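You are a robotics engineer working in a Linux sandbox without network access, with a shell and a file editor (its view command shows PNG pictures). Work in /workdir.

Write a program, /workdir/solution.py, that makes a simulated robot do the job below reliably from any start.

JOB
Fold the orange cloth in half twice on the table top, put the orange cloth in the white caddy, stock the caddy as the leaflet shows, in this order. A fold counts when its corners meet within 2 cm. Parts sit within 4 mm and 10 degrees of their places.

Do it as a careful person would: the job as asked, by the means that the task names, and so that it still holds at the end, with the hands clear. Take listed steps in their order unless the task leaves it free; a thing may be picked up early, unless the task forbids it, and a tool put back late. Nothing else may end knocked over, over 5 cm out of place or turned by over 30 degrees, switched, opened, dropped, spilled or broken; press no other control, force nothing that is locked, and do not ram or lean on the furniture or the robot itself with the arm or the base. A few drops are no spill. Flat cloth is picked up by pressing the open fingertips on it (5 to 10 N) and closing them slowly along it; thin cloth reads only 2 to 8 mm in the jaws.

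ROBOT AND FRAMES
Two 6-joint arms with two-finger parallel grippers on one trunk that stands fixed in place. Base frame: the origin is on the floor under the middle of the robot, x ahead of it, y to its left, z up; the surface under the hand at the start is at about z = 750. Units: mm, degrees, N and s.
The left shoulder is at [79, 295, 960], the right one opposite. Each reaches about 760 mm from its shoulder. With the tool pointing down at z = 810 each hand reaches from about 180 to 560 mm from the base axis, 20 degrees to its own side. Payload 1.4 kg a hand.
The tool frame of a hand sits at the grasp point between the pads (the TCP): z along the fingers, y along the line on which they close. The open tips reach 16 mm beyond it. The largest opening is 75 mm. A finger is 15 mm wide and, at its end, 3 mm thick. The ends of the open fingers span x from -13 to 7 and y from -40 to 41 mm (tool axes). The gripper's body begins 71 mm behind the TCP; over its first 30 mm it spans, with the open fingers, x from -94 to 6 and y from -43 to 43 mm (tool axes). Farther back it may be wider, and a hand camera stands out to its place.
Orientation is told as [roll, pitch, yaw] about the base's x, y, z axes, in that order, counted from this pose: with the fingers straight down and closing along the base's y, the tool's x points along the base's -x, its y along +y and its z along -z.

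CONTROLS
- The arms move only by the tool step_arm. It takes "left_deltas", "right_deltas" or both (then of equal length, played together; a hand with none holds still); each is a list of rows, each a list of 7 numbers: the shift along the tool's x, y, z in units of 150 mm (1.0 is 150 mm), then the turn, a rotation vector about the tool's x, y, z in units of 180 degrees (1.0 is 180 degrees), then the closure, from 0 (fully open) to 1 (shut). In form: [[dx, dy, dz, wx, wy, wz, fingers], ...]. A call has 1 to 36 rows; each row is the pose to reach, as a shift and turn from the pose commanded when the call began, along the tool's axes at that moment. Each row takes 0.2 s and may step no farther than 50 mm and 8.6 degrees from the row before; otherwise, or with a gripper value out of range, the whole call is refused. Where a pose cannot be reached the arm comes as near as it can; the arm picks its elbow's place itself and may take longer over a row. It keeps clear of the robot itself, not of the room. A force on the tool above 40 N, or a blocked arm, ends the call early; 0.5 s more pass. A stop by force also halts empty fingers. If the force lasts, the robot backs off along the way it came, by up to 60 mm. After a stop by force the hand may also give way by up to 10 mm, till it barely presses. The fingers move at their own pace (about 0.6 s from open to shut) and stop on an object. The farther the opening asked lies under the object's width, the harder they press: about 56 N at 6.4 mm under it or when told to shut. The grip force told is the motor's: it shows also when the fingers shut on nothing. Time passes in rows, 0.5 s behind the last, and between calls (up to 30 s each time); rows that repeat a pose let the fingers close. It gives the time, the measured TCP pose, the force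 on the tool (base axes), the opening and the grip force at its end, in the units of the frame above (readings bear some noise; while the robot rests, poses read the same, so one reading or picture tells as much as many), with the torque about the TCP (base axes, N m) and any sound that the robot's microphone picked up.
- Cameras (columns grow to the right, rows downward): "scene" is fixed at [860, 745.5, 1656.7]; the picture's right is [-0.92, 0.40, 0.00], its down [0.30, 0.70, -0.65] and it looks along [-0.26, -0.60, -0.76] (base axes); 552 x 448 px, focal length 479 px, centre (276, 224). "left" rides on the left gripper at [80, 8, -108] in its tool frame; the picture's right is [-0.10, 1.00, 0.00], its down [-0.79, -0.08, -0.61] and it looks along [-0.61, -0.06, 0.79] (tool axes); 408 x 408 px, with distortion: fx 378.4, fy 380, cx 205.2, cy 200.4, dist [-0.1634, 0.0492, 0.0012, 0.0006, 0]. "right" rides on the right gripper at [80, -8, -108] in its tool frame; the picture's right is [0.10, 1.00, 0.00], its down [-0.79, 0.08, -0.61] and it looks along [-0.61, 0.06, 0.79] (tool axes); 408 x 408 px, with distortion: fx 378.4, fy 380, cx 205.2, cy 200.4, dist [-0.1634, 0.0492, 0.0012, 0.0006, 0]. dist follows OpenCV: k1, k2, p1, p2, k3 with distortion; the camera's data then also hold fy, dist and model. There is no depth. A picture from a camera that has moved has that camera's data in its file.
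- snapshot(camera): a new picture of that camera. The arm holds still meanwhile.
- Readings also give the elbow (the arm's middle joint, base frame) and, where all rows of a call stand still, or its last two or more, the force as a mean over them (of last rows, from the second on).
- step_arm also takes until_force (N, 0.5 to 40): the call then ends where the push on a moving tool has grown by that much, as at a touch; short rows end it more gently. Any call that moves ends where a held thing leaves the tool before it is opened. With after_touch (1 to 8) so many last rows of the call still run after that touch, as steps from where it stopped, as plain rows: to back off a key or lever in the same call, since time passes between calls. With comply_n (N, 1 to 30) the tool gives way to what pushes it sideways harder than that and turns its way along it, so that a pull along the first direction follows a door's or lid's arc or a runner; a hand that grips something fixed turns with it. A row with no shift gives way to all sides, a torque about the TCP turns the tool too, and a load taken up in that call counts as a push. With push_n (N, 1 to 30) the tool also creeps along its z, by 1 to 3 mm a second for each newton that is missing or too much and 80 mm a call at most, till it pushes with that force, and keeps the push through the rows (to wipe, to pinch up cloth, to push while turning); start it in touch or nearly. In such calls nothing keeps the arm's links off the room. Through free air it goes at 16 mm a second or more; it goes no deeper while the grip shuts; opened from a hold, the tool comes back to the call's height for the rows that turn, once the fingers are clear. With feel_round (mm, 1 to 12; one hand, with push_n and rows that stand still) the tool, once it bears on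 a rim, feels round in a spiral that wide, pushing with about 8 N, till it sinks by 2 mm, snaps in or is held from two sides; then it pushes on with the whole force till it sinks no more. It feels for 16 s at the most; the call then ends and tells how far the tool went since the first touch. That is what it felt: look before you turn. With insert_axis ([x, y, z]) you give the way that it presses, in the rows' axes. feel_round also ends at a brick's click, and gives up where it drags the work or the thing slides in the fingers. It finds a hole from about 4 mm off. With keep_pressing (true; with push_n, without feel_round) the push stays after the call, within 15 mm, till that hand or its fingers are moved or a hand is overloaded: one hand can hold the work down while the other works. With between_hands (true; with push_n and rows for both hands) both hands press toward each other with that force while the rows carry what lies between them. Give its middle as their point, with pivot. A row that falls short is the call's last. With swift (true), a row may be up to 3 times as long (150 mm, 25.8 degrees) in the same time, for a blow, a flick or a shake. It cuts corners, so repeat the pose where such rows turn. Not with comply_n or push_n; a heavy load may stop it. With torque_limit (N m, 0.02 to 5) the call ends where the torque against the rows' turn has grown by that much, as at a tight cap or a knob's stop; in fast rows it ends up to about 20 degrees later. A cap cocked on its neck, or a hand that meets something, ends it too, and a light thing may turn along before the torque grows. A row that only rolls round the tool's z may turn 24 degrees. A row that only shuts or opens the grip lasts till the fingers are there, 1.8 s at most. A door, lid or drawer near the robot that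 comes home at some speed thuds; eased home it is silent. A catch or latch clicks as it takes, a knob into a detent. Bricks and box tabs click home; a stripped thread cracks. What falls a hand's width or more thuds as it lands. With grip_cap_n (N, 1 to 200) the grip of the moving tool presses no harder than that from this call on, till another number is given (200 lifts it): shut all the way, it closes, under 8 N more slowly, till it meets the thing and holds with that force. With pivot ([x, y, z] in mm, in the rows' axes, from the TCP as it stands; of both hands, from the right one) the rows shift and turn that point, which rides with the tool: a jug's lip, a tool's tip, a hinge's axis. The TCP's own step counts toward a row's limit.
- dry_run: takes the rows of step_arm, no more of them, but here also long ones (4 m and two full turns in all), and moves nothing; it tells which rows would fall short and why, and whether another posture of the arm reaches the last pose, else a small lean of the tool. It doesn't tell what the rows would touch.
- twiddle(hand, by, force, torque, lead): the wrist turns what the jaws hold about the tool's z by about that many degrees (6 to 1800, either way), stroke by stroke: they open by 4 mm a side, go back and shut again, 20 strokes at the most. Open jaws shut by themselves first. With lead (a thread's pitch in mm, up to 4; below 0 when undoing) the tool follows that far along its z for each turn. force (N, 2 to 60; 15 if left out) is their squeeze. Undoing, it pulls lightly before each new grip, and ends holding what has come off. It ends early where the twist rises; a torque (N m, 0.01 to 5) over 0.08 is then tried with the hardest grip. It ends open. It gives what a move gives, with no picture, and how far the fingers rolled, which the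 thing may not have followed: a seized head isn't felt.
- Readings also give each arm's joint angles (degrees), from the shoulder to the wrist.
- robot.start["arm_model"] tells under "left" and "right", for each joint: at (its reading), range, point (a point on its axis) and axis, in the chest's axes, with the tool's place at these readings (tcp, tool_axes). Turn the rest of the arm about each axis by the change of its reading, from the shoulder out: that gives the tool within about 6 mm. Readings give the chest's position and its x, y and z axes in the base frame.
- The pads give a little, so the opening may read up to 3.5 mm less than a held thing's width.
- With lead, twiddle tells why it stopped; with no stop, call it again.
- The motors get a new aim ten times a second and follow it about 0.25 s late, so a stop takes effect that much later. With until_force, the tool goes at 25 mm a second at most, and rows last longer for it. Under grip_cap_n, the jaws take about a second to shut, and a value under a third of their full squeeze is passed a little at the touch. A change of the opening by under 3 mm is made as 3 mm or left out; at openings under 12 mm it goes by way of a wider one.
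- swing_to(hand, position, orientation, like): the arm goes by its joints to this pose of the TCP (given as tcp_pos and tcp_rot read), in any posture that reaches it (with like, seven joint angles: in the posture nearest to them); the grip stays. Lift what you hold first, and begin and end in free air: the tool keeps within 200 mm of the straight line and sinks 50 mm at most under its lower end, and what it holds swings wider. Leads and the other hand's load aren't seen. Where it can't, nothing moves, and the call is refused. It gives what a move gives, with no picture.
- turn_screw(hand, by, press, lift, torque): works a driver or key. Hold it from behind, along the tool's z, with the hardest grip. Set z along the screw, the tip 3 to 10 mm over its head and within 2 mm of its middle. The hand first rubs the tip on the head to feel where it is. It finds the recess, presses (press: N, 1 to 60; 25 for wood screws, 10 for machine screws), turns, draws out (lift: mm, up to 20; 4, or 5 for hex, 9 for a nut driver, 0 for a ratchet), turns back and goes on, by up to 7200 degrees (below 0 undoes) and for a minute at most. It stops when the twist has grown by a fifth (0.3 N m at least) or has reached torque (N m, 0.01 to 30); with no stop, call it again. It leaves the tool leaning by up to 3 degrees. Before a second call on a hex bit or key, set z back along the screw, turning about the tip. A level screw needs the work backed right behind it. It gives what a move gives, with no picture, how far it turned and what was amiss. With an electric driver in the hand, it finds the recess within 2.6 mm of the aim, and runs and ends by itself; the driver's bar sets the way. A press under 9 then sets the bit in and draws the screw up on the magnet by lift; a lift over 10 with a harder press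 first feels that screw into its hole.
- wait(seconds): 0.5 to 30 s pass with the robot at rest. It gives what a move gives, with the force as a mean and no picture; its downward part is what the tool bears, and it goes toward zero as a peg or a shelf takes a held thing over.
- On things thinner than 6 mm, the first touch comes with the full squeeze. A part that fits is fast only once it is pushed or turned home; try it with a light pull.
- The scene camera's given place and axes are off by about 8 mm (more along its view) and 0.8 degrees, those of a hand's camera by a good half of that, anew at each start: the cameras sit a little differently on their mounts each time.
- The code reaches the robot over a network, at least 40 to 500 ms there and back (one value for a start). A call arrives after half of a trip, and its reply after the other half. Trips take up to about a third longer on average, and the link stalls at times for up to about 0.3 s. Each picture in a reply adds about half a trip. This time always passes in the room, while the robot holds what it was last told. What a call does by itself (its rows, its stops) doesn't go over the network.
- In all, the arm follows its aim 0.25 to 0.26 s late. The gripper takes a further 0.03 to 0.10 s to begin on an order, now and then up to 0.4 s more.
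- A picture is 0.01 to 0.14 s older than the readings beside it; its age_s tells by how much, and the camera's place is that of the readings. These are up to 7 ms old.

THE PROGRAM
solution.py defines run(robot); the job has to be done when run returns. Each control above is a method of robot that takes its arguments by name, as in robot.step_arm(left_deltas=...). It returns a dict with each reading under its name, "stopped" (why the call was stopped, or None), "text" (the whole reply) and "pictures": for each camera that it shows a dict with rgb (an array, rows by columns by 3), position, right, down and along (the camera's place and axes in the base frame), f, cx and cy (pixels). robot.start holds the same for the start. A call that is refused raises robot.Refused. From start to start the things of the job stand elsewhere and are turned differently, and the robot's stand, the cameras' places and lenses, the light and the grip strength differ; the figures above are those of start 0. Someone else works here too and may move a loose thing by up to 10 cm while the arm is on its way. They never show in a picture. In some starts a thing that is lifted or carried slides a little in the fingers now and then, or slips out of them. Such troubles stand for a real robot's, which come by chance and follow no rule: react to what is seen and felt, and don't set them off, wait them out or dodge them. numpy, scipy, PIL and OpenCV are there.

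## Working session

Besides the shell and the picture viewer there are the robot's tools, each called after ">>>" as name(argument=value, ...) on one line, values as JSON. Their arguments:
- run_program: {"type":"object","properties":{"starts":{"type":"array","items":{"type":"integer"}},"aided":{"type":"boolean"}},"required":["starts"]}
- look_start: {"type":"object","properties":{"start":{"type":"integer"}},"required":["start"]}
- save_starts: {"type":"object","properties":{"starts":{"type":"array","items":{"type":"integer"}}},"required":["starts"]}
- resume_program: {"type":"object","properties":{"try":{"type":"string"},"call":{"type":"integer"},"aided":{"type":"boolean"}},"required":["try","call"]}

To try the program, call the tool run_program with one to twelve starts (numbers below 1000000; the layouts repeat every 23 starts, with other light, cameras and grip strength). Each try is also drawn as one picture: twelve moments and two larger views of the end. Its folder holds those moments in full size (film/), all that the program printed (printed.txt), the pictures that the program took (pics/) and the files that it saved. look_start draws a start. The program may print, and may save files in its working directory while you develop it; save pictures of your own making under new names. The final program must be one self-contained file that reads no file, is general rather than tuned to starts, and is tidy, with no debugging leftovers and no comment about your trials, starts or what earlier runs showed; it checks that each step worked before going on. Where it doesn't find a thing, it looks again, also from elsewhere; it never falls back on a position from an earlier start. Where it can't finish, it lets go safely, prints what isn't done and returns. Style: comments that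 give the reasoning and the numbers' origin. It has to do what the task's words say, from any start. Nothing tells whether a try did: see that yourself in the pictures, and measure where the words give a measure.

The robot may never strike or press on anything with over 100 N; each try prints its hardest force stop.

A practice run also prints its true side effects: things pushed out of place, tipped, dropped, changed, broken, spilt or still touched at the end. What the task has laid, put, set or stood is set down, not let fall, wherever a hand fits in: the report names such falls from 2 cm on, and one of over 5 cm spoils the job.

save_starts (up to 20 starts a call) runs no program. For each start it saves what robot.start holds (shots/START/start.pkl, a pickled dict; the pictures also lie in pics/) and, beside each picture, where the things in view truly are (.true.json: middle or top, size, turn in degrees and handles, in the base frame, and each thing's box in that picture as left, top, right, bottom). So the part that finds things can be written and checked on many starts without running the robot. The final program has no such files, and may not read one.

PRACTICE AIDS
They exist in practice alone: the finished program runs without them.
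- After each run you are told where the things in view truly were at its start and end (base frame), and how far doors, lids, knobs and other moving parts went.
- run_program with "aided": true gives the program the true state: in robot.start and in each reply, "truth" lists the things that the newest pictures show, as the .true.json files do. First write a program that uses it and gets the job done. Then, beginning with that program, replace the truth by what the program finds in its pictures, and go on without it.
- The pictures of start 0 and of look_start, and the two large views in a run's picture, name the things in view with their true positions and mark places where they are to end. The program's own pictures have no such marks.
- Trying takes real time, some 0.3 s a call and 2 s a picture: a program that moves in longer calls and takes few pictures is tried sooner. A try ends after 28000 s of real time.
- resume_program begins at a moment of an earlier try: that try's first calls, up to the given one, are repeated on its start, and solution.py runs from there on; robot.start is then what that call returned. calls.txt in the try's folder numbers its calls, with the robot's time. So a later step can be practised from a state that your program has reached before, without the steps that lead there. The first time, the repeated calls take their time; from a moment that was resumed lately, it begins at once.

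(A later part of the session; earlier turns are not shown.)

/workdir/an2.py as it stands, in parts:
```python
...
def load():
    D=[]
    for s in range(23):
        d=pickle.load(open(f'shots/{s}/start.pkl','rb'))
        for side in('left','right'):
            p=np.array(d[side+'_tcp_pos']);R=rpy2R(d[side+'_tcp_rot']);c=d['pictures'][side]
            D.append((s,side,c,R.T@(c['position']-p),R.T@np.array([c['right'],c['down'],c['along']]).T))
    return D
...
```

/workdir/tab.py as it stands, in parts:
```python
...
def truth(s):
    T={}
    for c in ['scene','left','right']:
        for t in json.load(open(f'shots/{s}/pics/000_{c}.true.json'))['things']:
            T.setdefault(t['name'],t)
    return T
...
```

```bash
cd /workdir && cat an1.py an3.py an5.py tab.py mont.py
```

```text
exec(open('/workdir/exp/base1.py').read())
from mont import *
from scipy.optimize import least_squares
from scipy.ndimage import map_coordinates
def proj(c,P,pos=None,Rc=None):
    Rc=np.array([c['right'],c['down'],c['along']]).T if Rc is None else Rc; pos=c['position'] if pos is None else pos
    X=(P-pos)@Rc; x=X[:,0]/X[:,2]; y=X[:,1]/X[:,2]; k=c.get('dist',np.zeros(5)); r2=x*x+y*y; g=1+k[0]*r2+k[1]*r2*r2
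    return np.c_[(x*g+2*k[2]*x*y+k[3]*(r2+2*x*x))*c['f']+c['cx'],(y*g+k[2]*(r2+2*y*y)+2*k[3]*x*y)*c.get('fy',c['f'])+c['cy']]
def caddyT(r):
    for t in r['truth']:
        if t['name']=='white caddy' and 'top' in t: return rot('z',t['yaw']),np.array([*t['top'][:2],750.])
def line(a,b,n=20): return np.linspace(a,b,n)
def circ(x,y,z,r,n=24): t=np.linspace(0,2*np.pi,n); return np.c_[x+r*np.cos(t),y+r*np.sin(t),z+0*t]
if __name__=='__main__':
  ims=[]
  for run in ['007_start17','007_start2','007_start1']:
    log=pickle.load(open(f'runs/{run}/log.pkl','rb'))
    for cam,r,rd in [log[0],log[2]]:
        c=r['pictures'][cam]; A,o=caddyT(r); im=cv2.resize(c['rgb'][:,:,::-1],None,fx=1.6,fy=1.6,interpolation=cv2.INTER_CUBIC)
        B=[(125,98,36),(125,154,36),(-125,154,36),(-125,98,36)];T=[(125,98,24),(125,-98,24),(-125,-98,24),(-125,98,24)]
        cur=[line(B[i],B[(i+1)%4]) for i in range(4)]+[line(T[i],T[i+1]) for i in range(3)]+[circ(x,126,36,r_) for x,r_ in((-96,17),(-46,20),(6,20),(62,7),(106,8))]
        for P in cur: cv2.polylines(im,[((proj(c,P@A.T+o)+.5)*1.6).astype(np.int32)],False,(0,255,0),1)
        ims.append(im)
  mont(ims,'tmp/a.png',3,1)
from an1 import *
import glob
CAMR={s:Rot.from_matrix(np.array([[-.0977*k,.9952,0],[-.7872,-.0773*k,-.612],[-.609,-.0597*k,.7909]]).T).as_matrix() for s,k in(('left',1),('right',-1))}
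CAMP={'left':np.array([80,8,-107.5]),'right':np.array([80,-8,-107.5])}
def finger_outline(gap):
    out=[]
    for s in(-1,1):
        h=gap/2
        out.append(np.array([[6,h+23,-50],[6,h+6.3,-11],[6,h+2,16],[6,h,16],[-4.5,h,16],[-44,h,-35]])*[1,s,1])
    return out
def samples(gap):
    P=[];T=[]
    for o in finger_outline(gap):
        for (a,b),n,lo in zip(zip(o[:-1],o[1:]),(8,10,2,4,14),(.4,0,0,0,0)):
            t=lo+(1-lo)*(np.arange(n)+.5)/n; P.append(a+t[:,None]*(b-a)); T.append(np.tile((b-a)/np.linalg.norm(b-a),(n,1)))
    return np.vstack(P),np.vstack(T)
def grads(rgb,s=1.0):
    g=cv2.GaussianBlur(np.sqrt(rgb.astype(np.float32)+4),(0,0),s)
    return cv2.Sobel(g,-1,1,0,ksize=3)/8,cv2.Sobel(g,-1,0,1,ksize=3)/8
def samp(im,uv):
    u=uv.reshape(-1,2).astype(np.float32); n=len(u); pad=(-n)%1000; u=np.vstack([u,np.zeros((pad,2),np.float32)]).reshape(-1,1000,2)
    r=cv2.remap(im,u,None,cv2.INTER_LINEAR,borderMode=cv2.BORDER_CONSTANT); return r.reshape(-1,*im.shape[2:])[:n].reshape(*uv.shape[:-1],*im.shape[2:])
def normals(c,P,T,pos,Rc):
    uv=proj(c,P,pos,Rc); d=proj(c,P+T*.1,pos,Rc)-uv; d/=np.linalg.norm(d,axis=1)[:,None]+1e-12; return uv,np.c_[-d[:,1],d[:,0]]
def handeye(side,pics,gap=75):
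    c=pics[0];P,T=samples(gap);Rc=CAMR[side];best=None
    G=[grads(p['rgb'],2.) for p in pics]
    uv0,n=normals(c,P,T,CAMP[side],Rc)
    for dz in np.arange(-24,25,2.):
        pos=CAMP[side]+Rc[:,2]*dz; X=(P-pos)@Rc; uv=proj(c,P,pos,Rc)
        sh=np.stack(np.meshgrid(np.arange(-12,12.1,.75),np.arange(-12,12.1,.75)),-1).reshape(-1,2)
        J=np.stack([proj(c,P,pos+Rc[:,k],Rc)-uv for k in(0,1)],-1)
        U=uv[None]+np.einsum('nij,mj->mni',J,sh)
        sc=sum(np.minimum(np.linalg.norm(samp(gx,U)*n[:,:1]+samp(gy,U)*n[:,1:],axis=-1),.5).mean(1) for gx,gy in G)
        k=sc.argmax()
        if best is None or sc[k]>best[0]: best=(sc[k],pos+Rc[:,:2]@sh[k])
    pos=best[1]; G=[grads(p['rgb'],.8) for p in pics]; w=np.zeros(3)
    for rad in(4,2.5,2):
        R1=Rc@Rot.from_rotvec(np.radians(w)).as_matrix()
        uv,n=normals(c,P,T,pos,R1); o=np.arange(-rad,rad+.01,.25); U=uv[:,None]+n[:,None]*o[None,:,None]
        S=sum(np.linalg.norm(samp(gx,U)*n[:,None,:1]+samp(gy,U)*n[:,None,1:],axis=-1) for gx,gy in G)/len(G)
        k=S.argmax(1); tg=uv+n*o[k][:,None]; wt=np.minimum(S.max(1)/.5,1)*(k>0)*(k<len(o)-1)
        f=lambda x:np.r_[((proj(c,P,x[:3],Rc@Rot.from_rotvec(np.radians(x[3:])).as_matrix())-tg)*n).sum(1)*wt,x[3:]*3]
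        r=least_squares(f,np.r_[pos,w],loss='soft_l1',f_scale=.7); pos,w=r.x[:3],r.x[3:]
    return pos,w,r.fun[:-3],best[0]/len(pics)
if __name__=='__main__':
  res=[];ims=[]
  for s in range(23):
    d=pickle.load(open(f'shots/{s}/start.pkl','rb'))
    for side in('left','right'):
        c=d['pictures'][side]; pos,w,e,sc=handeye(side,[c]); res.append(e)
        print(s,side[0],CAMR[side].T@(pos-CAMP[side]),w,round(np.median(abs(e)),2),round(sc,2),end=' | ' if side=='left' else '\n')
  print(np.median(res[0::2],0));print(np.median(res[1::2],0))
import an3
from an3 import *
def outline(gap):
    h=gap/2
    return [np.array([[13,h+17,-50],[9.5,h+6,-14],[7,h+2.7,16],[7,h,16],[-4,h,16],[-18,h,0],[-29.5,h,-18],[-40.3,h,-35]])*[1,s,1] for s in(-1,1)]
def samples2(gap=75):
    P=[];T=[]
    for o in outline(gap):
        for (a,b),n,lo in zip(zip(o[:-1],o[1:]),(8,10,1,4,5,5,5),(.4,0,0,0,0,0,0)):
            t=lo+(1-lo)*(np.arange(n)+.5)/n; P.append(a+t[:,None]*(b-a)); T.append(np.tile((b-a)/np.linalg.norm(b-a),(n,1)))
    return np.vstack(P),np.vstack(T)
an3.samples=samples2
def fmask(c,pos,Rc,gap):
    m=np.zeros((408,408),np.uint8)
    for o,s in zip(outline(gap),(-1,1)):
        P=np.vstack([[[13,s*(gap/2+24),-66]],o,[[-58,s*gap/2,-62],[13,s*gap/2,-66]]]); P=np.vstack([np.linspace(a,b,5) for a,b in zip(P[:-1],P[1:])])
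        cv2.fillPoly(m,[proj(c,P,pos,Rc).round().astype(np.int32)],1)
    v=proj(c,np.array([[8,0,-60.]]),pos,Rc)[0,1]; m[int(v)-10:]=1
    return cv2.dilate(m,np.ones((9,9)))
NAMES='x1 x2 x3 x4 x5 r1 r2 r3 r4 r5 c yh H rim rb rt tw ty bw by0 by1'.split()
SH0=np.array([-96,-46,6,62,106,17.5,20,20,6,8,2,126,36,22,3,2,124,-97,125,98,154.])
def caddy_edges(sh,eye):
    xs,rs=sh[:5],sh[5:10];c,yh,H,rim,rb,rt,tw,ty,bw,by0,by1=sh[10:]
    P=[];N=[];OK=[]
    def edge(a,b,n1,n2,r,n):
        a,b,n1,n2=[np.array(v,float) for v in(a,b,n1,n2)]; p=np.linspace(a,b,n)-r*(n1+n2); v=eye-p
        d1,d2=v@n1,v@n2; nn=abs(d2)[:,None]*n1+abs(d1)[:,None]*n2; nn/=np.linalg.norm(nn,axis=1)[:,None]
        P.append(p+r*nn);N.append(nn);OK.append((d1*d2<0)&(np.minimum(abs(d1),abs(d2))>6))
    X,Y,Z=np.eye(3)
    for s in(-1,1):
        edge([s*tw,ty+14,0],[s*tw,by0-30,0],s*X,-Z,rb,14); edge([s*tw,ty+14,rim],[s*tw,by0-30,rim],s*X,Z,rt,14)
        edge([s*bw,by0+6,0],[s*bw,by1-4,0],s*X,-Z,0,5); edge([s*bw,by0+6,H],[s*bw,by1-4,H],s*X,Z,0,5)
        edge([s*bw,by1,4],[s*bw,by1,H-4],s*X,Y,0,3)
    edge([-tw+14,ty,0],[tw-14,ty,0],-Y,-Z,rb,20);edge([-tw+14,ty,rim],[tw-14,ty,rim],-Y,Z,rt,20)
    edge([-bw+4,by1,0],[bw-4,by1,0],Y,-Z,0,20);edge([-bw+4,by1,H],[bw-4,by1,H],Y,Z,0,20)
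    for x,r in zip(xs,rs):
        n=20 if x<35 else 10; t=np.arange(n)*2*np.pi/n; u=np.c_[np.cos(t),np.sin(t),0*t]; o=np.array([x,yh,H])
        for rad,z,rad2,z2 in((r,-c,r+c,0),(r+c,0,r,-c)):
            p=o+rad*u+z*Z; v=eye-p; q=p+v*((z2-z)/v[:,2])[:,None]
            tn=np.cross(Z,u); nn=np.cross(tn,v); nn*=-np.sign((nn*u).sum(1))[:,None]/np.linalg.norm(nn,axis=1)[:,None]
            P.append(p);N.append(nn);OK.append(np.linalg.norm((q-o)[:,:2],axis=1)<rad2)
    return np.vstack(P),np.vstack(N),np.concatenate(OK)
def img_normals(c,P,N,pos,Rc):
    v=P-pos; T=np.cross(N,v); T/=np.linalg.norm(T,axis=1)[:,None]
    uv,n=normals(c,P,T,pos,Rc); return uv,n*np.sign(((proj(c,P+N*.1,pos,Rc)-uv)*n).sum(1))[:,None]
def fit_caddy(c,mask,pos,Rc,sh,coarse=True):
    g=c['rgb'].min(2)[:,:,None]
    def vis(uv): return (uv>3).all(1)&(uv<404).all(1)&(samp(mask.astype(np.float32),uv)==0)
    if coarse:
        gx,gy=grads(g,2.5);gx[mask>0]=0;gy[mask>0]=0;best=(-1,)
        for roll in(-4,-2,0,2,4):
          for dz in(-12,0,12):
            R1=Rc@rot('z',roll); p1=pos+Rc[:,2]*dz;P,N,ok=caddy_edges(sh,pos);uv,n=img_normals(c,P[ok],N[ok],p1,R1)
            k=(abs(uv-204)<240).all(1)&((P[ok]-p1)@R1[:,2]>50); uv,n=uv[k],n[k]
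            S=np.stack(np.meshgrid(np.arange(-48,49,3.),np.arange(-48,49,3.)),-1).reshape(-1,2);U=uv[None]+S[:,None]
            sc=np.clip(-(samp(gx,U)*n[:,0]+samp(gy,U)*n[:,1]),-.1,.5).sum(1);k=sc.argmax()
            if sc[k]>best[0]:best=(sc[k],p1,R1@rot('y',-np.degrees(S[k,0]/378))@rot('x',np.degrees(S[k,1]/378)))
        _,pos,Rc=best
    gx,gy=grads(g,.8)
    for rad in(8,5,3,2):
        P,N,ok=caddy_edges(sh,pos);uv,n=img_normals(c,P,N,pos,Rc);ok&=vis(uv)
        o=np.arange(-rad,rad+.01,.125);U=uv[:,None]+n[:,None]*o[None,:,None]
        S=-(samp(gx,U)*n[:,:1]+samp(gy,U)*n[:,1:]);k=S.argmax(1);tg=uv+n*o[k][:,None];wt=np.clip(S.max(1)/.6,0,1)*(k>0)*(k<len(o)-1)*ok
        r=least_squares(lambda x:((proj(c,P,pos+x[:3],Rc@Rot.from_rotvec(np.radians(x[3:])).as_matrix())-tg)*n).sum(1)*wt,np.zeros(6),loss='cauchy',f_scale=rad/5)
        pos=pos+r.x[:3];Rc=Rc@Rot.from_rotvec(np.radians(r.x[3:])).as_matrix()
    cov=np.sqrt(np.diag(np.linalg.pinv(r.jac.T@r.jac)))*.3
    return pos,Rc,tg,n,wt,r.fun,cov
if __name__=='__main__':
  D=[]
  for run,idx in [('007_start17',range(8)),('007_start2',range(8)),('007_start1',range(8)),('006_start0',[0,1,2,3,4,6])]:
    log=pickle.load(open(f'runs/{run}/log.pkl','rb'))
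    hp,w,e,sc=handeye('left',[log[i][1]['pictures']['left'] for i in idx][:4]);hR=CAMR['left']@Rot.from_rotvec(np.radians(w)).as_matrix()
    for i in idx:
        cam,r,rd=log[i];c=r['pictures'][cam];A,o=caddyT(r)
        Rg=np.array([c['right'],c['down'],c['along']]).T;Rt=rpy2R(rd['left_tcp_rot']);pt=np.array(rd['left_tcp_pos'])
        D.append(dict(run=run,c=c,A=A,o=o,hp=hp,hR=hR,rd=rd,Rt=Rt,pt=pt,mask=fmask(c,hp,hR,75),pos=A.T@(pt+Rt@hp-o),R=A.T@Rt@hR))
  sh=SH0.copy()
  for it in range(3):
    for d in D: d['pos'],d['R'],d['tg'],d['n'],d['wt'],d['e'],d['cov']=fit_caddy(d['c'],d['mask'],d['pos'],d['R'],sh,it==0)
    def res(d,sh,x): return ((proj(d['c'],caddy_edges(sh,d['pos'])[0],d['pos']+x[:3],d['R']@Rot.from_rotvec(np.radians(x[3:])).as_matrix())-d['tg'])*d['n']).sum(1)*d['wt']
    pr=np.full(21,1.);pr[[12,18,20]]=30;pr[17]=3
    from scipy.sparse import lil_matrix
    m=len(D[0]['wt']);S=lil_matrix((21+m*len(D),21+6*len(D)));S[:,:21]=1
    for i in range(len(D)):S[21+m*i:21+m*i+m,21+6*i:27+6*i]=1
    r=least_squares(lambda x:np.concatenate([(x[:21]-SH0)*pr]+[res(d,x[:21],x[21+6*i:27+6*i]) for i,d in enumerate(D)]),np.r_[sh,np.zeros(6*len(D))],loss='soft_l1',f_scale=.3,jac_sparsity=S,max_nfev=15,x_scale='jac')
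    sh=r.x[:21];print(dict(zip(NAMES,sh.round(1).tolist())))
  ims=[]
  for d in D:
    d['pos'],d['R'],d['tg'],d['n'],d['wt'],d['e'],d['cov']=fit_caddy(d['c'],d['mask'],d['pos'],d['R'],sh,False)
    Rt=d['A']@d['R']@d['hR'].T;pt=d['A']@d['pos']+d['o']-Rt@d['hp'];d['true']=(pt,Rt)
    q=joints('left',d['rd']['left_joint angles'])
    print(d['run'],'dp',pt-d['pt'],'dr(tool)',np.degrees(Rot.from_matrix(d['Rt'].T@Rt).as_rotvec()),'dq',ik('left',pt,Rt)-q,'q',q.round(),'e',np.median(abs(d['e'][d['wt']>.3])).round(2),(d['wt']>.3).sum(),d['cov'][:3].max().round(1))
    im=cv2.resize(d['c']['rgb'][:,:,::-1],None,fx=1.5,fy=1.5);P,_,ok=caddy_edges(sh,d['pos'])
    for u,w in zip(proj(d['c'],P,d['pos'],d['R'])[ok],d['wt'][ok]):
        if abs(u).max()<1000: cv2.circle(im,tuple(((u+.5)*1.5).astype(int)),1,(0,255,0) if w>.3 else(0,0,255),-1)
    ims.append(im[:420])
  mont(ims[::5],'tmp/a.png',3,1); pickle.dump(D,open('tmp/D.pkl','wb'))
import json,pickle,numpy as np,sys
def truth(s):
    T={}
    for c in ['scene','left','right']:
        for t in json.load(open(f'shots/{s}/pics/000_{c}.true.json'))['things']:
            T.setdefault(t['name'],t)
    return T
if __name__=='__main__':
  for s in (range(23) if len(sys.argv)<2 else map(int,sys.argv[1:])):
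    T=truth(s); d=pickle.load(open(f'shots/{s}/start.pkl','rb'))
    c=T['white caddy']; yaw=np.radians(c['yaw']); o=np.array(c['top'][:2])
    R=np.array([[np.cos(yaw),np.sin(yaw)],[-np.sin(yaw),np.cos(yaw)]])
    print(s,'caddy',c['top'],c['yaw'],'L',d['left_tcp_pos'],'R',d['right_tcp_pos'],'chest',d['chest position'],'cam',d['pictures']['scene']['position'])
    for n in ['orange cloth','kit board','sealed blue spray','small refill bottle','small water bottle','orange funnel','neck brush']:
        if n not in T: print('   ',n,'--'); continue
        t=T[n]; p=np.array(t['centre']); q=R@(p[:2]-o)
        print('    %-20s'%n,p,'loc',q.round(),'yaw',t.get('yaw'),'tilt',t.get('tilt'),t.get('foot_top_z'), [k for k in t if k not in('name','centre','yaw','tilt','foot_top_z','box','size','corners','own_corners','top_z','lies_open')] or '')
import sys, cv2, numpy as np
def mont(files, out, cols=3, scale=1.0, labels=None):
    ims=[cv2.imread(f) if isinstance(f,str) else f for f in files]
    ims=[cv2.resize(i,None,fx=scale,fy=scale,interpolation=cv2.INTER_CUBIC if scale>1 else cv2.INTER_AREA) for i in ims]
    h=max(i.shape[0] for i in ims); w=max(i.shape[1] for i in ims)
    rows=(len(ims)+cols-1)//cols
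    M=np.zeros((rows*h,cols*w,3),np.uint8)
    for k,i in enumerate(ims):
        r,c=divmod(k,cols); M[r*h:r*h+i.shape[0],c*w:c*w+i.shape[1]]=i
        l=labels[k] if labels else (files[k][-24:] if isinstance(files[k],str) else str(k))
        cv2.putText(M,str(l),(c*w+4,r*h+14),0,0.45,(0,255,255),1)
    cv2.imwrite(out,M)
if __name__=='__main__':
    mont(sys.argv[4:],sys.argv[1],int(sys.argv[2]),float(sys.argv[3]))
```

View /workdir/start0/pics/000_scene.png

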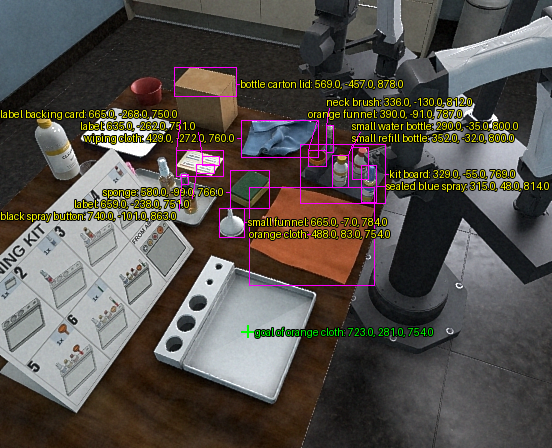

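```bash
cd /workdir && cat exp/e3.py && python3 -c "
from tab import *
T=truth(0)
for k,v in T.items(): print(k, str(v)[:700])
" && ls runs/007_start17 runs/007_start17/film
```

```text
def run(robot):
    L=Arm(robot,'left'); Rr=Arm(robot,'right'); W,yaw=local(robot)
    t=time.time(); rng=np.random.default_rng(int(L.p[0]*10)); ID=[]
    swing(Rr,[250,-400,980],tool(0))
    swing(L,L.p+[0,0,0],tool(0))
    n=0
    while n<8:
        tg=W(rng.uniform(20,150),rng.uniform(-30,80),760)
        p,R=lookpose(tg,azim('left',tg)+rng.uniform(-50,50),rng.uniform(280,420),rng.uniform(-10,30))
        R=R@rot('x',rng.uniform(-12,12))
        if p[2]<900 or margin(ik('left',p,R))<6 or not pathok(L,p,R) or p[1]<-50: continue
        n+=1; q0=L.q
        L.go(p,R); q1=L.q
        r=robot.wait(seconds=0.7); L.take(r); print('   settle',L.q-q1,'dir',ik('left',p,R)-q0)
        L.snap()
        if n%2==0:
            qt=ik('left',p,R); qc=qt.copy()
            for k in range(2):
                qc=qc+(qt-L.q); L.go(*fk('left',qc)); print('   left',L.q-qt,L.p-p)
    R=tool(yaw+90,30)
    p=W(122.5,-20,850); print(margin(ik('left',p,R)))
    L.go(p,R,.3)
    for z in (795,):
        p=W(122.5,-20,z); L.go(p,R); 
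        L.go(L.cp+p-L.p)
    L.snap()
    L.go(L.cp+[0,0,-25],v=10)
    L.snap()
    r=L.go(g=1); show(r,['white caddy'])
    L.snap()
    c0=W(0,28,0); g0=L.cp-c0; R0_=L.cR
    for x,y,a in[(30,0,-15),(50,-5,-40),(65,-10,-65),(85,-20,-90),(130,-25,-90)]:
        p=W(x,y,0)+rot('z',a)@g0; R=rot('z',a)@R0_@rot('y',0)
        if margin(ik('left',p,R))<2: print('no',x,y,a);break
        r=L.go(p,R,v=15); print('want',W(x,y,0),yaw+a); show(r,['white caddy'])
    L.go(g=.3); L.go(L.cp+[0,0,100])
    r=L.snap('scene');show(r,['white caddy'])
    print('real',time.time()-t)
    save()
orange cloth {'name': 'orange cloth', 'centre': [488.0, 83.0, 754.0], 'corners': [[648.0, 70.0, 753.0], [494.0, 257.0, 754.0], [314.0, 86.0, 753.0], [494.0, -81.0, 753.0]], 'top_z': 776.0, 'own_corners': [[494.0, 257.0, 754.0], [314.0, 86.0, 753.0], [494.0, -81.0, 753.0], [648.0, 70.0, 753.0]], 'lies_open': 0.97, 'box': [249, 187, 374, 285]}
white caddy {'name': 'white caddy', 'top': [723.0, 281.0, 754.0], 'size': [240.0, 186.0], 'yaw': -135.0}
sealed blue spray {'name': 'sealed blue spray', 'centre': [315.0, 48.0, 814.0], 'size': [31.0, 31.0, 116.0], 'yaw': -55.0, 'tilt': 0, 'foot_top_z': [756.0, 871.0], 'box': [361, 165, 376, 202]}
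small refill bottle {'name': 'small refill bottle', 'centre': [352.0, -32.0, 800.0], 'size': [36.0, 36.0, 89.0], 'yaw': -54.0, 'tilt': 0, 'foot_top_z': [756.0, 845.0], 'box': [332, 155, 348, 187]}
small water bottle {'name': 'small water bottle', 'centre': [290.0, -35.0, 800.0], 'size': [36.0, 36.0, 89.0], 'yaw': -44.0, 'tilt': 0, 'foot_top_z': [756.0, 845.0], 'box': [352, 147, 368, 179]}
orange funnel {'name': 'orange funnel', 'centre': [390.0, -91.0, 787.0], 'size': [46.0, 46.0, 62.0], 'yaw': -54.0, 'tilt': 0, 'foot_top_z': [756.0, 818.0], 'box': [308, 150, 326, 166]}
neck brush {'name': 'neck brush', 'centre': [336.0, -130.0, 812.0], 'size': [13.0, 13.0, 113.0], 'yaw': -54.0, 'tilt': 0, 'foot_top_z': [756.0, 869.0], 'box': [326, 125, 333, 152]}
kit board {'name': 'kit board', 'centre': [329.0, -55.0, 769.0], 'size': [120.0, 200.0, 38.0], 'yaw': -144.0, 'tilt': 0, 'foot_top_z': [750.0, 788.0], 'box': [300, 144, 385, 203]}
wiping cloth {'name': 'wiping cloth', 'centre': [429.0, -272.0, 760.0], 'corners': [[548.0, -248.0, 753.0], [422.0, -191.0, 763.0], [297.0, -264.0, 767.0], [470.0, -364.0, 763.0]], 'top_z': 785.0, 'own_corners': [[439.0, -219.0, 753.0], [548.0, -248.0, 753.0], [481.0, -316.0, 760.0], [297.0, -264.0, 767.0]], 'lies_open': 0.65, 'box': [241, 120, 318, 157]}
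sponge {'name': 'sponge', 'centre': [580.0, -99.0, 766.0], 'corners': [[601.0, -49.0, 753.0], [526.0, -98.0, 753.0], [559.0, -148.0, 753.0], [634.0, -99.0, 779.0]], 'top_z': 782.0, 'box': [230, 170, 269, 208]}
label {'name': 'label', 'centre': [635.0, -262.0, 751.0], 'size': [42.0, 26.0, 0.0], 'yaw': -45.0, 'tilt': 0, 'foot_top_z': [751.0, 751.0], 'box': [202, 156, 219, 165]}
small funnel {'name': 'small funnel', 'centre': [665.0, -7.0, 784.0], 'size': [60.0, 60.0, 68.0], 'yaw': -45.0, 'tilt': 180, 'foot_top_z': [750.0, 817.0], 'box': [219, 208, 244, 237]}
bottle carton lid {'name': 'bottle carton lid', 'centre': [569.0, -457.0, 878.0], 'handles': [[539.0, -487.0, 866.0]], 'moves': 'turns', 'axis': [-0.71, 0.71, 0.0], 'pivot': [611.0, -414.0, 878.0], 'now': -0.0, 'shut_open': [0.0, 150.0], 'box': [174, 67, 236, 96]}
label backing card {'name': 'label backing card', 'centre': [665.0, -268.0, 750.0], 'size': [110.0, 75.0, 1.0], 'yaw': -45.0, 'tilt': 0, 'foot_top_z': [750.0, 751.0], 'box': [176, 150, 223, 176]}
black spray button {'name': 'black spray button', 'centre': [740.0, -101.0, 863.0], 'handles': [[740.0, -101.0, 872.0]], 'moves': 'slides', 'axis': [0.0, 0.0, -1.0], 'now': -0.0, 'shut_open': [0.0, 6.0], 'box': [181, 174, 188, 184]}
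runs/007_start17:
calls.txt
film
film.png
log.pkl
pics
printed.txt
solution.py

runs/007_start17/film:
00_0s.png
01_5s.png
02_18s.png
03_24s.png
04_31s.png
05_36s.png
06_49s.png
07_54s.png
08_61s.png
09_67s.png
10_76s.png
11_76s.png
```

```bash
cd /workdir && cat > src/10_geometry.py <<'EOF'
import cv2
import numpy as np
from scipy.optimize import least_squares
from scipy.spatial.transform import Rotation

# ------------------------------------------------------------------ geometry

TABLE_Z = 750.0
X, Y, Z = np.eye(3)
FINGERS_DOWN = np.diag([-1.0, 1.0, -1.0])    # the tool's axes at roll = pitch = yaw = 0


def vec(*values):
    return np.array(values, float)


def norm(v):
    return np.linalg.norm(v, axis=-1)


def unit(v):
    return v / (norm(v)[..., None] + 1e-12)


def at_height(p, z):
    return vec(p[0], p[1], z)


def heading(v):
    return np.degrees(np.arctan2(v[1], v[0]))


def toward(deg):
    return vec(np.cos(np.radians(deg)), np.sin(np.radians(deg)), 0)


def wrap(deg, period=360.0):
    return (deg + period / 2) % period - period / 2


def turn(rotvec):
    """Matrix of a rotation vector given in degrees."""
    return cv2.Rodrigues(np.radians(np.asarray(rotvec, float)))[0]


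def turn_of(matrix):
    return Rotation.from_matrix(matrix).as_rotvec(degrees=True)


def tool(azimuth, tilt=0.0, roll=0.0):
    """Tool axes with the fingers leaning by `tilt` toward `azimuth`, rolled about their length."""
    return turn(azimuth * Z) @ turn(-tilt * Y) @ turn(roll * Z) @ FINGERS_DOWN


def from_rpy(rpy):
    return Rotation.from_euler("xyz", rpy, degrees=True).as_matrix() @ FINGERS_DOWN


def to_rpy(axes):
    return Rotation.from_matrix(axes @ FINGERS_DOWN).as_euler("xyz", degrees=True)


def blend(a, b, share):
    """The pose at `share` of the straight way from pose a to pose b; a pose is (place, axes)."""
    return a[0] + share * (b[0] - a[0]), a[1] @ turn(share * turn_of(a[1].T @ b[1]))


def apart(a, b):
    """Distance in mm and angle in degrees between two poses."""
    return norm(a[0] - b[0]), norm(turn_of(a[1].T @ b[1]))


# The arm in closed form, with the lengths and ranges of robot.start["arm_model"]: a turret, three
# pitch joints in one upright plane, then a swing and a roll of the wrist.
TURRET = {"left": vec(60, 300, 960), "right": vec(60, -300, 960)}
SHOULDER_OUT, UPPER_ARM, FOREARM, WRIST_LINK, FOREARM_BEND = 20.0, 264.0, 252.2, 74.0, 13.76
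WRIST_IN_TOOL = vec(-44, 0, -166.3)
# The elbow's lower bound keeps 10 degrees from the stretched arm, where it cannot be steered.
JOINT_LOW = vec(-140, -88, FOREARM_BEND + 10, -88, 2, -118)
JOINT_HIGH = vec(140, 118, 175, 88, 178, 118)


def forward(side, q):
    plane = turn(q[0] * Z)
    a = np.radians([q[1], q[1] + q[2] - FOREARM_BEND, q[1] + q[2] + q[3]])
    links = vec(UPPER_ARM, FOREARM, WRIST_LINK)
    wrist = TURRET[side] + plane @ vec(SHOULDER_OUT + links @ np.sin(a), 0, links @ np.cos(a))
    axes = plane @ turn(q[1:4].sum() * Y) @ turn((q[4] - 90) * X) @ turn(q[5] * Z)
    return wrist - axes @ WRIST_IN_TOOL, axes


def inverse(side, pose):
    """Joint angles for a pose, elbow up. Beyond reach, the elbow's angle runs on below its bound."""
    wrist = pose[0] + pose[1] @ WRIST_IN_TOOL - TURRET[side]
    azimuth = heading(wrist)
    m = turn(-azimuth * Z) @ pose[1]
    pitch = np.arctan2(m[0, 2], m[2, 2]) % (2 * np.pi)
    out = norm(wrist[:2]) - SHOULDER_OUT - WRIST_LINK * np.sin(pitch)
    up = wrist[2] - WRIST_LINK * np.cos(pitch)
    c = (out ** 2 + up ** 2 - UPPER_ARM ** 2 - FOREARM ** 2) / (2 * UPPER_ARM * FOREARM)
    bend = np.arccos(max(c, -1.0)) if c < 1 else 1 - c
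    shoulder = np.arctan2(out, up) - np.arctan2(FOREARM * np.sin(bend), UPPER_ARM + FOREARM * np.cos(bend))
    shoulder, elbow = np.degrees(shoulder), np.degrees(bend) + FOREARM_BEND
    return vec(azimuth, shoulder, elbow, np.degrees(pitch) - shoulder - elbow,
               90 - np.degrees(np.arcsin(np.clip(m[1, 2], -1, 1))), np.degrees(np.arctan2(m[1, 0], m[1, 1])))


def joint_room(q):
    """Degrees left to the nearest joint limit."""
    return min((q - JOINT_LOW).min(), (JOINT_HIGH - q).min())

EOF
cat > src/20_arm.py <<'EOF'

# ------------------------------------------------------------------ moving the arms

class Trouble(Exception):
    """A step that cannot be carried out as planned."""


FULL_GAP = 75.0
ROW_MM, ROW_DEG, MAX_ROWS = 48.0, 8.3, 36    # just inside the limits of step_arm
# Friction lets each joint trail its command by about this many degrees. These are first guesses:
# every free move refines them.
JOINT_PLAY = vec(0.3, 1.4, 0.9, 0.8, 0.8, 0.7)


class Arm:
    """One arm. Poses given to it and taken from it are true ones, not the motors' readings."""

    def __init__(self, robot, side):
        self.robot, self.side = robot, side
        self.skew = np.zeros(3)      # true against read orientation, degrees, in the arm's plane
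        self.shift = np.zeros(3)     # the same for the place, mm
        self.opening = FULL_GAP
        # Per joint: the middle and the half width of its play, and their covariance.
        self.play = np.c_[np.zeros(6), JOINT_PLAY]
        self.play_cov = np.tile(np.diag([0.2, 0.1]), (6, 1, 1))
        self.take(robot.start)
        self.command = self.reading

    def take(self, reply):
        def get(name):
            return reply[f"{self.side}_{name}"]
        self.reading = vec(*get("tcp_pos")), from_rpy(get("tcp_rot"))
        self.q = inverse(self.side, self.reading)
        self.force, self.gap = vec(*get("wrist_force")), get("finger_gap")

    @property
    def pose(self):
        plane = turn(self.q[0] * Z)
        return self.reading[0] + plane @ self.shift, turn(plane @ self.skew) @ self.reading[1]

    def as_read(self, pose):
        plane = turn(heading(pose[0] + pose[1] @ WRIST_IN_TOOL - TURRET[self.side]) * Z)
        return pose[0] - plane @ self.shift, turn(-plane @ self.skew) @ pose[1]

    def joints(self, pose):
        return inverse(self.side, self.as_read(pose))

    def room(self, *poses):
        return min(joint_room(self.joints(pose)) for pose in poses)

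    def bearing(self, point):
        return heading(point - TURRET[self.side])

    def commands(self, path):
        """The poses to command so that the joints, trailing by their play, follow the path."""
        middle, half = self.play.T
        lead = np.clip((inverse(self.side, self.command) - self.q - middle) / half, -1, 1)
        before, out = self.q, []
        for pose in path:
            q = self.joints(pose)
            if joint_room(q) < -4:
                raise Trouble(f"the {self.side} arm cannot reach {pose[0].round()}")
            lead = np.clip(lead + (q - before) / 0.1, -1, 1)
            out.append(forward(self.side, np.clip(q + middle + lead * half, JOINT_LOW - 6 * (np.arange(6) == 2),
                                                  JOINT_HIGH)))
            before = q
        return out

    def learn(self, q_before):
        """Kalman step: a joint that has just moved freely trails by one half of its play."""
        trail = inverse(self.side, self.command) - self.q
        travel = abs(self.q - q_before)
        for j in range(6):
            self.play_cov[j] += np.diag([0.01, 0.01]) * min(1 + travel.max() / 8, 4)
            lead = (trail[j] - self.play[j, 0]) / self.play[j, 1]
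            if travel[j] > 0.25 and abs(self.lead[j]) > 0.99:
                h = vec(1, self.lead[j])
                gain = self.play_cov[j] @ h / (h @ self.play_cov[j] @ h + 0.01)
                self.play[j] += gain * (trail[j] - h @ self.play[j])
                self.play_cov[j] -= np.outer(gain, h @ self.play_cov[j])
        self.play[:, 1] = np.clip(self.play[:, 1], 0.4 * JOINT_PLAY, 2 * JOINT_PLAY)

EOF
echo
```

```text
(no output)
```

```bash
cd /workdir && cat > src/20_arm.py <<'EOF'

# ------------------------------------------------------------------ moving the arms

class Trouble(Exception):
    """A step that cannot be carried out as planned."""


FULL_GAP = 75.0
ROW_MM, ROW_DEG, MAX_ROWS = 48.0, 8.3, 36    # just inside the limits of step_arm
# Friction lets each joint trail its command by about this many degrees. These are first guesses:
# every free move refines them.
JOINT_PLAY = vec(0.3, 1.4, 0.9, 0.8, 0.8, 0.7)


def sample(poses, speed):
    """One pose per 0.2 s row along straight pieces through `poses`, easing in and out."""
    spans = [max(mm / (0.2 * speed), deg / min(7.0, 0.06 * speed), 1e-3)
             for mm, deg in map(apart, poses[:-1], poses[1:])]
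    marks = np.r_[0, np.cumsum(spans)]
    steps = np.r_[0.5, np.ones(int(np.ceil(marks[-1] - 1.3))), 0.55, 0.25] if marks[-1] > 1.3 else np.ones(2)
    where = np.interp(np.cumsum(steps) / steps.sum() * marks[-1], marks, np.arange(len(poses)))
    index = np.minimum(where.astype(int), len(poses) - 2)
    return [blend(poses[i], poses[i + 1], w - i) for i, w in zip(index, where)]


class Arm:
    """One arm. Poses given to it and taken from it are true ones, not the motors' readings."""

    def __init__(self, robot, side):
        self.robot, self.side = robot, side
        self.skew = np.zeros(3)      # true against read orientation, degrees, in the arm's plane
        self.shift = np.zeros(3)     # the same for the place, mm
        self.opening = FULL_GAP
        # Per joint: the middle and the half width of its play, and their covariance.
        self.play = np.c_[np.zeros(6), JOINT_PLAY]
        self.play_cov = np.tile(np.diag([0.2, 0.1]), (6, 1, 1))
        self.take(robot.start)
        self.command = self.reading

    def take(self, reply):
        def get(name):
            return reply[f"{self.side}_{name}"]
        self.reading = vec(*get("tcp_pos")), from_rpy(get("tcp_rot"))
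        self.q = inverse(self.side, self.reading)
        self.force, self.gap = vec(*get("wrist_force")), get("finger_gap")
        self.reply = reply

    @property
    def pose(self):
        plane = turn(self.q[0] * Z)
        return self.reading[0] + plane @ self.shift, turn(plane @ self.skew) @ self.reading[1]

    def as_read(self, pose):
        plane = turn(heading(pose[0] + pose[1] @ WRIST_IN_TOOL - TURRET[self.side]) * Z)
        return pose[0] - plane @ self.shift, turn(-plane @ self.skew) @ pose[1]

    def joints(self, pose):
        return inverse(self.side, self.as_read(pose))

    def room(self, *poses):
        return min(joint_room(self.joints(pose)) for pose in poses)

    def bearing(self, point):
        return heading(point - TURRET[self.side])

    def commands(self, path):
        """The poses to command so that the joints, trailing by their play, follow the path."""
        middle, half = self.play.T
        self.lead = np.clip((inverse(self.side, self.command) - self.q - middle) / half, -1, 1)
        before, out = self.q, []
        for pose in path:
            q = self.joints(pose)
            if joint_room(q) < -4:
                raise Trouble(f"the {self.side} arm cannot reach {pose[0].round()}")
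            self.lead = np.clip(self.lead + (q - before) / 0.1, -1, 1)
            out.append(forward(self.side, q + middle + self.lead * half))
            before = q
        return out

    def learn(self, q_before):
        """Kalman step: a joint that has just moved freely trails by one half of its play."""
        trail = inverse(self.side, self.command) - self.q
        travel = abs(self.q - q_before)
        self.play_cov += np.eye(2) * 0.01 * min(1 + travel.max() / 8, 4)
        for j in np.flatnonzero((travel > 0.2) & (abs(self.lead) > 0.99)):
            h = vec(1, self.lead[j])
            gain = self.play_cov[j] @ h / (h @ self.play_cov[j] @ h + 0.01)
            self.play[j] += gain * (trail[j] - h @ self.play[j])
            self.play_cov[j] -= np.outer(gain, h @ self.play_cov[j])
        self.play[:, 1] = np.clip(self.play[:, 1], 0.4 * JOINT_PLAY, 2 * JOINT_PLAY)

    def row(self, command, opening):
        place, axes = self.command
        return np.r_[axes.T @ (command[0] - place) / 150, turn_of(axes.T @ command[1]) / 180,
                     1 - opening / FULL_GAP].tolist()

    def move(self, *poses, speed=200, opening=None, free=True, **options):
        """Goes through the poses at `speed` mm/s. Returns why it was stopped, or None."""
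        if opening is not None:
            self.opening = opening
        return drive({self: sample([self.pose, *poses], speed)}, free, **options)

    def settle(self, pose, within=1.0, tries=2):
        for _ in range(tries):
            mm, deg = apart(self.pose, pose)
            if mm < within and deg < 0.6 * within:
                break
            self.move(pose, speed=60)

    def fingers(self, *openings, **options):
        """One row per opening, with the arm's command left as it is."""
        self.opening = openings[-1]
        self.take(self.robot.step_arm(**{self.side + "_deltas": [self.row(self.command, o) for o in openings]},
                                      **options))

    def swing(self, pose):
        """A move by the joints. Its aim is absolute, so it also makes the command known exactly."""
        q_before, q = self.q, self.joints(pose)
        self.lead = np.sign(q - q_before)
        command = forward(self.side, q + self.play[:, 0] + self.lead * self.play[:, 1])
        self.take(self.robot.swing_to(hand=self.side, position=command[0].tolist(),
                                      orientation=to_rpy(command[1]).tolist()))
        self.command = command
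        self.learn(q_before)


def drive(paths, free=True, **options):
    """Plays equally long paths, given by arm. Returns why they were stopped, or None."""
    arms = list(paths)
    q_before = [arm.q for arm in arms]
    rows = [tuple(arm.command for arm in arms)]
    for goal in zip(*[arm.commands(paths[arm]) for arm in arms]):
        last = rows[-1]
        n = int(max(max(mm / ROW_MM, deg / ROW_DEG) for mm, deg in map(apart, last, goal))) + 1
        rows += [tuple(blend(a, b, k / n) for a, b in zip(last, goal)) for k in range(1, n + 1)]
    for first in range(1, len(rows), MAX_ROWS):
        part = rows[first:first + MAX_ROWS]
        deltas = {arm.side + "_deltas": [arm.row(r[i], arm.opening) for r in part] for i, arm in enumerate(arms)}
        reply = arms[0].robot.step_arm(**deltas, **options)
        stopped = reply["stopped"] or ("out of reach" if "out of reach" in reply["text"] else None)
        for i, arm in enumerate(arms):
            arm.take(reply)
            arm.command = part[-1][i]
            if stopped:
                # The command then rests on the rows' way, level with the tool.
                way = [r[i] for r in rows[first - 1:first + MAX_ROWS]]
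                way = [blend(a, b, s) for a, b in zip(way[:-1], way[1:]) for s in np.linspace(0, 1, 12)]
                arm.command = min(way, key=lambda pose: np.dot(apart(pose, arm.reading), (1, 0.3)))
                arm.play_cov[:, 0, 0] += 0.3
        if stopped:
            return stopped
    if free:
        for arm, q in zip(arms, q_before):
            arm.learn(q)
    return None

EOF
cat > exp/dbg.py <<'EOF'
import pickle, os, time, sys
np.set_printoptions(suppress=True,precision=1,linewidth=200)
LOG=[]; _F=open('log.txt','w')
def log(*a): print(*a,file=_F,flush=True)
_drive=drive
def drive(paths,free=True,**o):
    s=_drive(paths,free,**o)
    for a,p in paths.items():
        log('go',a.side[0],p[-1][0],'e',a.pose[0]-p[-1][0],turn_of(a.pose[1]@p[-1][1].T),'F',a.force,'gap',a.gap,'t',a.reply['time_s'],s or '', extra(a.reply))
    return s
def extra(r): return ' '.join(l for l in r['text'].split('\n') if not l.startswith(('left_','right_','chest','time_s','stopped','truth')))[:300]
class Loc:
    def __init__(s,robot):
        for t in robot.start['truth']:
            if t['name']=='white caddy' and 'top' in t: s.A=turn(t['yaw']*Z); s.o=vec(*t['top'][:2],0); s.yaw=t['yaw']
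    def __call__(s,x,y,z): return s.o+s.A@vec(x,y,z)
    def inv(s,p): return (np.array(p,float)-s.o)@s.A
def find(r,name):
    for t in r.get('truth',[]):
        if t['name']==name: return t
def snap(arm,cam=None):
    cam=cam or arm.side; r=arm.robot.snapshot(camera=cam); LOG.append((cam,dict(r),dict(arm.reply))); return r
def save(): pickle.dump(LOG,open('log.pkl','wb'))
def lookpose(target,az,dist,tilt=0,roll=0):
    R=tool(az,tilt,roll); d=R@np.array([-.42,0,.907]); return np.array(target)-d*dist-R@np.array([80,0,-108]),R
EOF
cat > exp/e4.py <<'EOF'
def run(robot):
    print(os.getcwd(),sys.argv,[k for k in os.environ][:30])
    A={s:Arm(robot,s) for s in('left','right')}; W=Loc(robot)
    c=find(robot.start,'orange cloth'); key=tuple(int(x) for x in c['centre'][:2])
    def corners(r):
        c=find(r,'orange cloth')
        return W.inv(c['own_corners']) if c else None
    C0=corners(robot.start); s=C0-C0.mean(0)
    idx=[int(np.argmax(s[:,0]*a+s[:,1]*b)) for a,b in((-1,-1),(1,-1),(1,1),(-1,1))]  # NL NR FR FL
    def state(tag,a):
        r=snap(a,'scene'); C=corners(r); c=find(r,'orange cloth'); C=C[idx]
        log(tag,C.round().tolist(),c['top_z'],c['lies_open']); print(tag,C.round().astype(int).tolist(),c['top_z'],c['lies_open']); return C
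    for s,a in A.items(): a.swing((vec(250,400 if s=='left' else -400,1000),tool(0)))
    def pick_axes(a,p,close_dir,extra=[]):
        best=None
        for tilt in(0,10,20,30,35,40,45):
            az=a.bearing(p)
            for da in(0,-15,15,-30,30):
                roll=wrap(close_dir-90-az-da,180); R=tool(az+da,tilt,roll)
                R=tool(az+da-0,0,roll); R=R@turn(Y*0)
                # lean about the closing axis only
                for flip in (0,180):
                    R=tool(close_dir-90+flip,tilt*np.sign(np.cos(np.radians(close_dir-90+flip-az))))
                    if a.room((p,R),*[(e,R) for e in extra])>2: return R
    def pinch(a,p,R,gap=40):
        tip=R@vec(0,0,16)
        a.move((p-tip+[0,0,100],R),opening=gap); a.move((p-tip+[0,0,25],R)); a.settle((p-tip+[0,0,25],R),2)
        snap(a); f0=a.force
        a.move((p-tip+[0,0,-18],R),speed=40,free=False); log('press',a.force-f0,a.pose[0]+tip)
        snap(a)
        a.fingers(*np.arange(gap-4,10,-4.),0,0); log('shut',a.gap,a.force,a.pose[0]+tip)
        snap(a)
    def carry(a,p0,p1,R0,R1,over=0,h=.42):
        L=norm((p1-p0)[:2]); path=[]
        for t in np.linspace(0,1,13)[1:]:
            s=(1-np.cos(np.pi*t))/2; R=blend((p0,R0),(p1,R1),s)[1]
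            path.append((p0+(p1-p0)*s+Z*(h*L*np.sin(np.pi*t)+8*t)-R@vec(0,0,16),R))
        a.move(*path[:6],speed=120,free=False); snap(a); state('mid',a)
        a.move(*path[6:],speed=120,free=False); log('gap',a.gap); snap(a); state('down',a)
        a.fingers(30,30); a.move((a.pose[0]+[0,0,90],R1),speed=100,free=False)
    def view(a):
        tg=W(285,-30,750); p=lookpose(tg,a.bearing(tg),400,-10); a.move(p,opening=75); snap(a)
    a=A['left'] if VAR[key][1]=='l' else A['right']; v=VAR[key][0]
    C=state('start',a); NL,NR,FR,FL=[W(*c[:2],750) for c in C]
    a.move((at_height(W(285,-100,0),950),tool(a.bearing(W(285,-30,0)),10))); view(a)
    def fold(p0,p1,cd,gap=40):
        R0=pick_axes(a,p0,cd); R1=pick_axes(a,p1,cd); print('tilts',None if R0 is None else R0[2,2],None if R1 is None else R1[2,2])
        if R0[:,1]@R1[:,1]<0: R1=R0
        pinch(a,p0,R0,gap); carry(a,p0,p1,R0,R1); state('done',a); view(a)
    ex=unit(NR-NL); ey=unit(FR+FL-NR-NL)
    try:
      if v==1: # far middle to near, closing across the edge
        fold((FR+FL)/2-ey*20,(NR+NL)/2+ey*10,heading(ey))
      if v==2: # left middle to right, closing along the edge
        fold((NL+FL)/2+ex*10,(NR+FR)/2-ex*10,heading(ey),30)
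      if v==3: # near middle to far, closing along the edge
        fold((NR+NL)/2+ey*15,(FR+FL)/2-ey*10,heading(ex),30)
      if v==4: # corner by corner
        fold(NR+ey*18-ex*15,NL+ey*18+ex*15,heading(ey),30)
        C=state('again',a); FR=W(*C[2,:2],750)
        fold(FR-ey*18-ex*15,FL-ey*18+ex*15,heading(ey),30)
      if v==5: # right middle to left, closing across the edge
        fold((NR+FR)/2-ex*15,(NL+FL)/2+ex*10,heading(ex),40)
    finally: save()
EOF
python3 - <<'EOF'
from tab import *
for s in (0,2,12,17,21,1,8,9,11,22,3,19,18,7): print(s,truth(s)['orange cloth']['centre'])
EOF
```

```text
0 [488.0, 83.0, 754.0]
2 [500.0, 116.0, 754.0]
12 [522.0, 104.0, 754.0]
17 [498.0, -82.0, 754.0]
21 [438.0, 331.0, 754.0]
1 [502.0, 29.0, 754.0]
8 [515.0, 10.0, 754.0]
9 [517.0, 28.0, 754.0]
11 [515.0, 10.0, 754.0]
22 [518.0, 38.0, 754.0]
3 [499.0, -54.0, 754.0]
19 [499.0, -45.0, 754.0]
18 [474.0, 5.0, 754.0]
7 [549.0, 127.0, 754.0]
```

```bash
cd /workdir && echo "VAR={(499,-54):(1,'r'),(438,331):(2,'l'),(500,116):(3,'l'),(499,-45):(4,'r'),(522,104):(5,'l')}" > exp/v.py && cat src/10_geometry.py src/20_arm.py exp/dbg.py exp/v.py exp/e4.py > solution.py && cat > fake.py <<'EOF'
# kinematic stand-in for the robot, to catch plain bugs before a run
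import pickle,sys,json,os,numpy as np
os.makedirs('/workdir/tmp/fk',exist_ok=True); os.chdir('/workdir/tmp/fk')
G={}; exec(open('/workdir/solution.py').read(),G)
class R:
    class Refused(Exception): pass
    def __init__(s,n):
        s.start=pickle.load(open(f'/workdir/shots/{n}/start.pkl','rb')); s.start['truth']=json.load(open(f'/workdir/shots/{n}/pics/000_scene.true.json'))['things']
        s.c={h:(np.array(s.start[h+'_tcp_pos']),G['from_rpy'](s.start[h+'_tcp_rot'])) for h in('left','right')}; s.t=0
    def rep(s):
        r=dict(s.start); r['stopped']=None; r['text']=''; r['time_s']=round(s.t,1)
        for h,(p,A) in s.c.items(): r[h+'_tcp_pos']=p.tolist(); r[h+'_tcp_rot']=G['to_rpy'](A).tolist()
        return r
    def step_arm(s,**k):
        for h in s.c:
            if h+'_deltas' in k:
                d=np.array(k[h+'_deltas']); assert len(d)<=36; p,A=s.c[h]; s.c[h]=(p+A@d[-1,:3]*150,A@G['turn'](d[-1,3:6]*180))
        s.t+=len(d)*.2+.7; return s.rep()
    def swing_to(s,hand,position,orientation): s.c[hand]=(np.array(position),G['from_rpy'](orientation)); s.t+=2.5; return s.rep()
    def snapshot(s,camera): return s.rep()
    def wait(s,seconds): return s.rep()
for n in sys.argv[1:]: r=R(int(n)); G['run'](r); print('time',r.t)
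EOF
python3 fake.py 3 21 2 19 12 2>&1 | grep -v "^mid\|^down\|^done\|^start" | cut -c1-200
```

```text
/workdir/tmp/fk ['fake.py', '3', '21', '2', '19', '12'] ['NODE_EXTRA_CA_CERTS', 'CONTAINER_NAME', 'PWD', '_', 'TZ', 'HOME', 'GIT_SSL_CAINFO', 'LANG', 'CLOUDSDK_CORE_CUSTOM_CA_CERTS_FILE', 'SSL_CERT_DI
Traceback (most recent call last):
  File "/workdir/fake.py", line 22, in <module>
    for n in sys.argv[1:]: r=R(int(n)); G['run'](r); print('time',r.t)
                                        ~~~~~~~~^^^
  File "<string>", line 338, in run
  File "<string>", line 212, in move
  File "<string>", line 274, in drive
  File "<string>", line 243, in drive
  File "<string>", line 185, in commands
Trouble: the right arm cannot reach [447.  -0. 951.]
```

```bash
cd /workdir && sed -i '/os.getcwd/d' exp/e4.py && python3 - <<'EOF'
s=open('exp/e4.py').read()
s=s.replace("a.move((at_height(W(285,-100,0),950),tool(a.bearing(W(285,-30,0)),10))); view(a)","view(a)")
s=s.replace("p=lookpose(tg,a.bearing(tg),400,-10); a.move(p,opening=75); snap(a)","p=lookpose(tg,a.bearing(tg),400,5); a.move(p,opening=75); snap(a)")
s=s.replace("if a.room((p,R),*[(e,R) for e in extra])>2","if a.room((p,R),(p+[0,0,115],R))>2")
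open('exp/e4.py','w').write(s)
EOF
cat src/10_geometry.py src/20_arm.py exp/dbg.py exp/v.py exp/e4.py > solution.py; for s in 3 21 2 19 12; do python3 fake.py $s 2>&1 | grep -v "^mid\|^down\|^done\|^start" | cut -c1-200 | tail -3; done
```

```text
tilts -0.9396926207859084 -0.984807753012208
time 28.6
tilts -1.0 -1.0
time 30.600000000000005
tilts -1.0 -0.8660254037844387
time 27.8
again [[160, -146, 754], [408, -156, 753], [403, 91, 753], [187, 95, 753]] 776.0 0.98
tilts -1.0 -0.766044443118978
time 48.30000000000001
tilts -0.984807753012208 -0.8660254037844387
time 28.200000000000003
```

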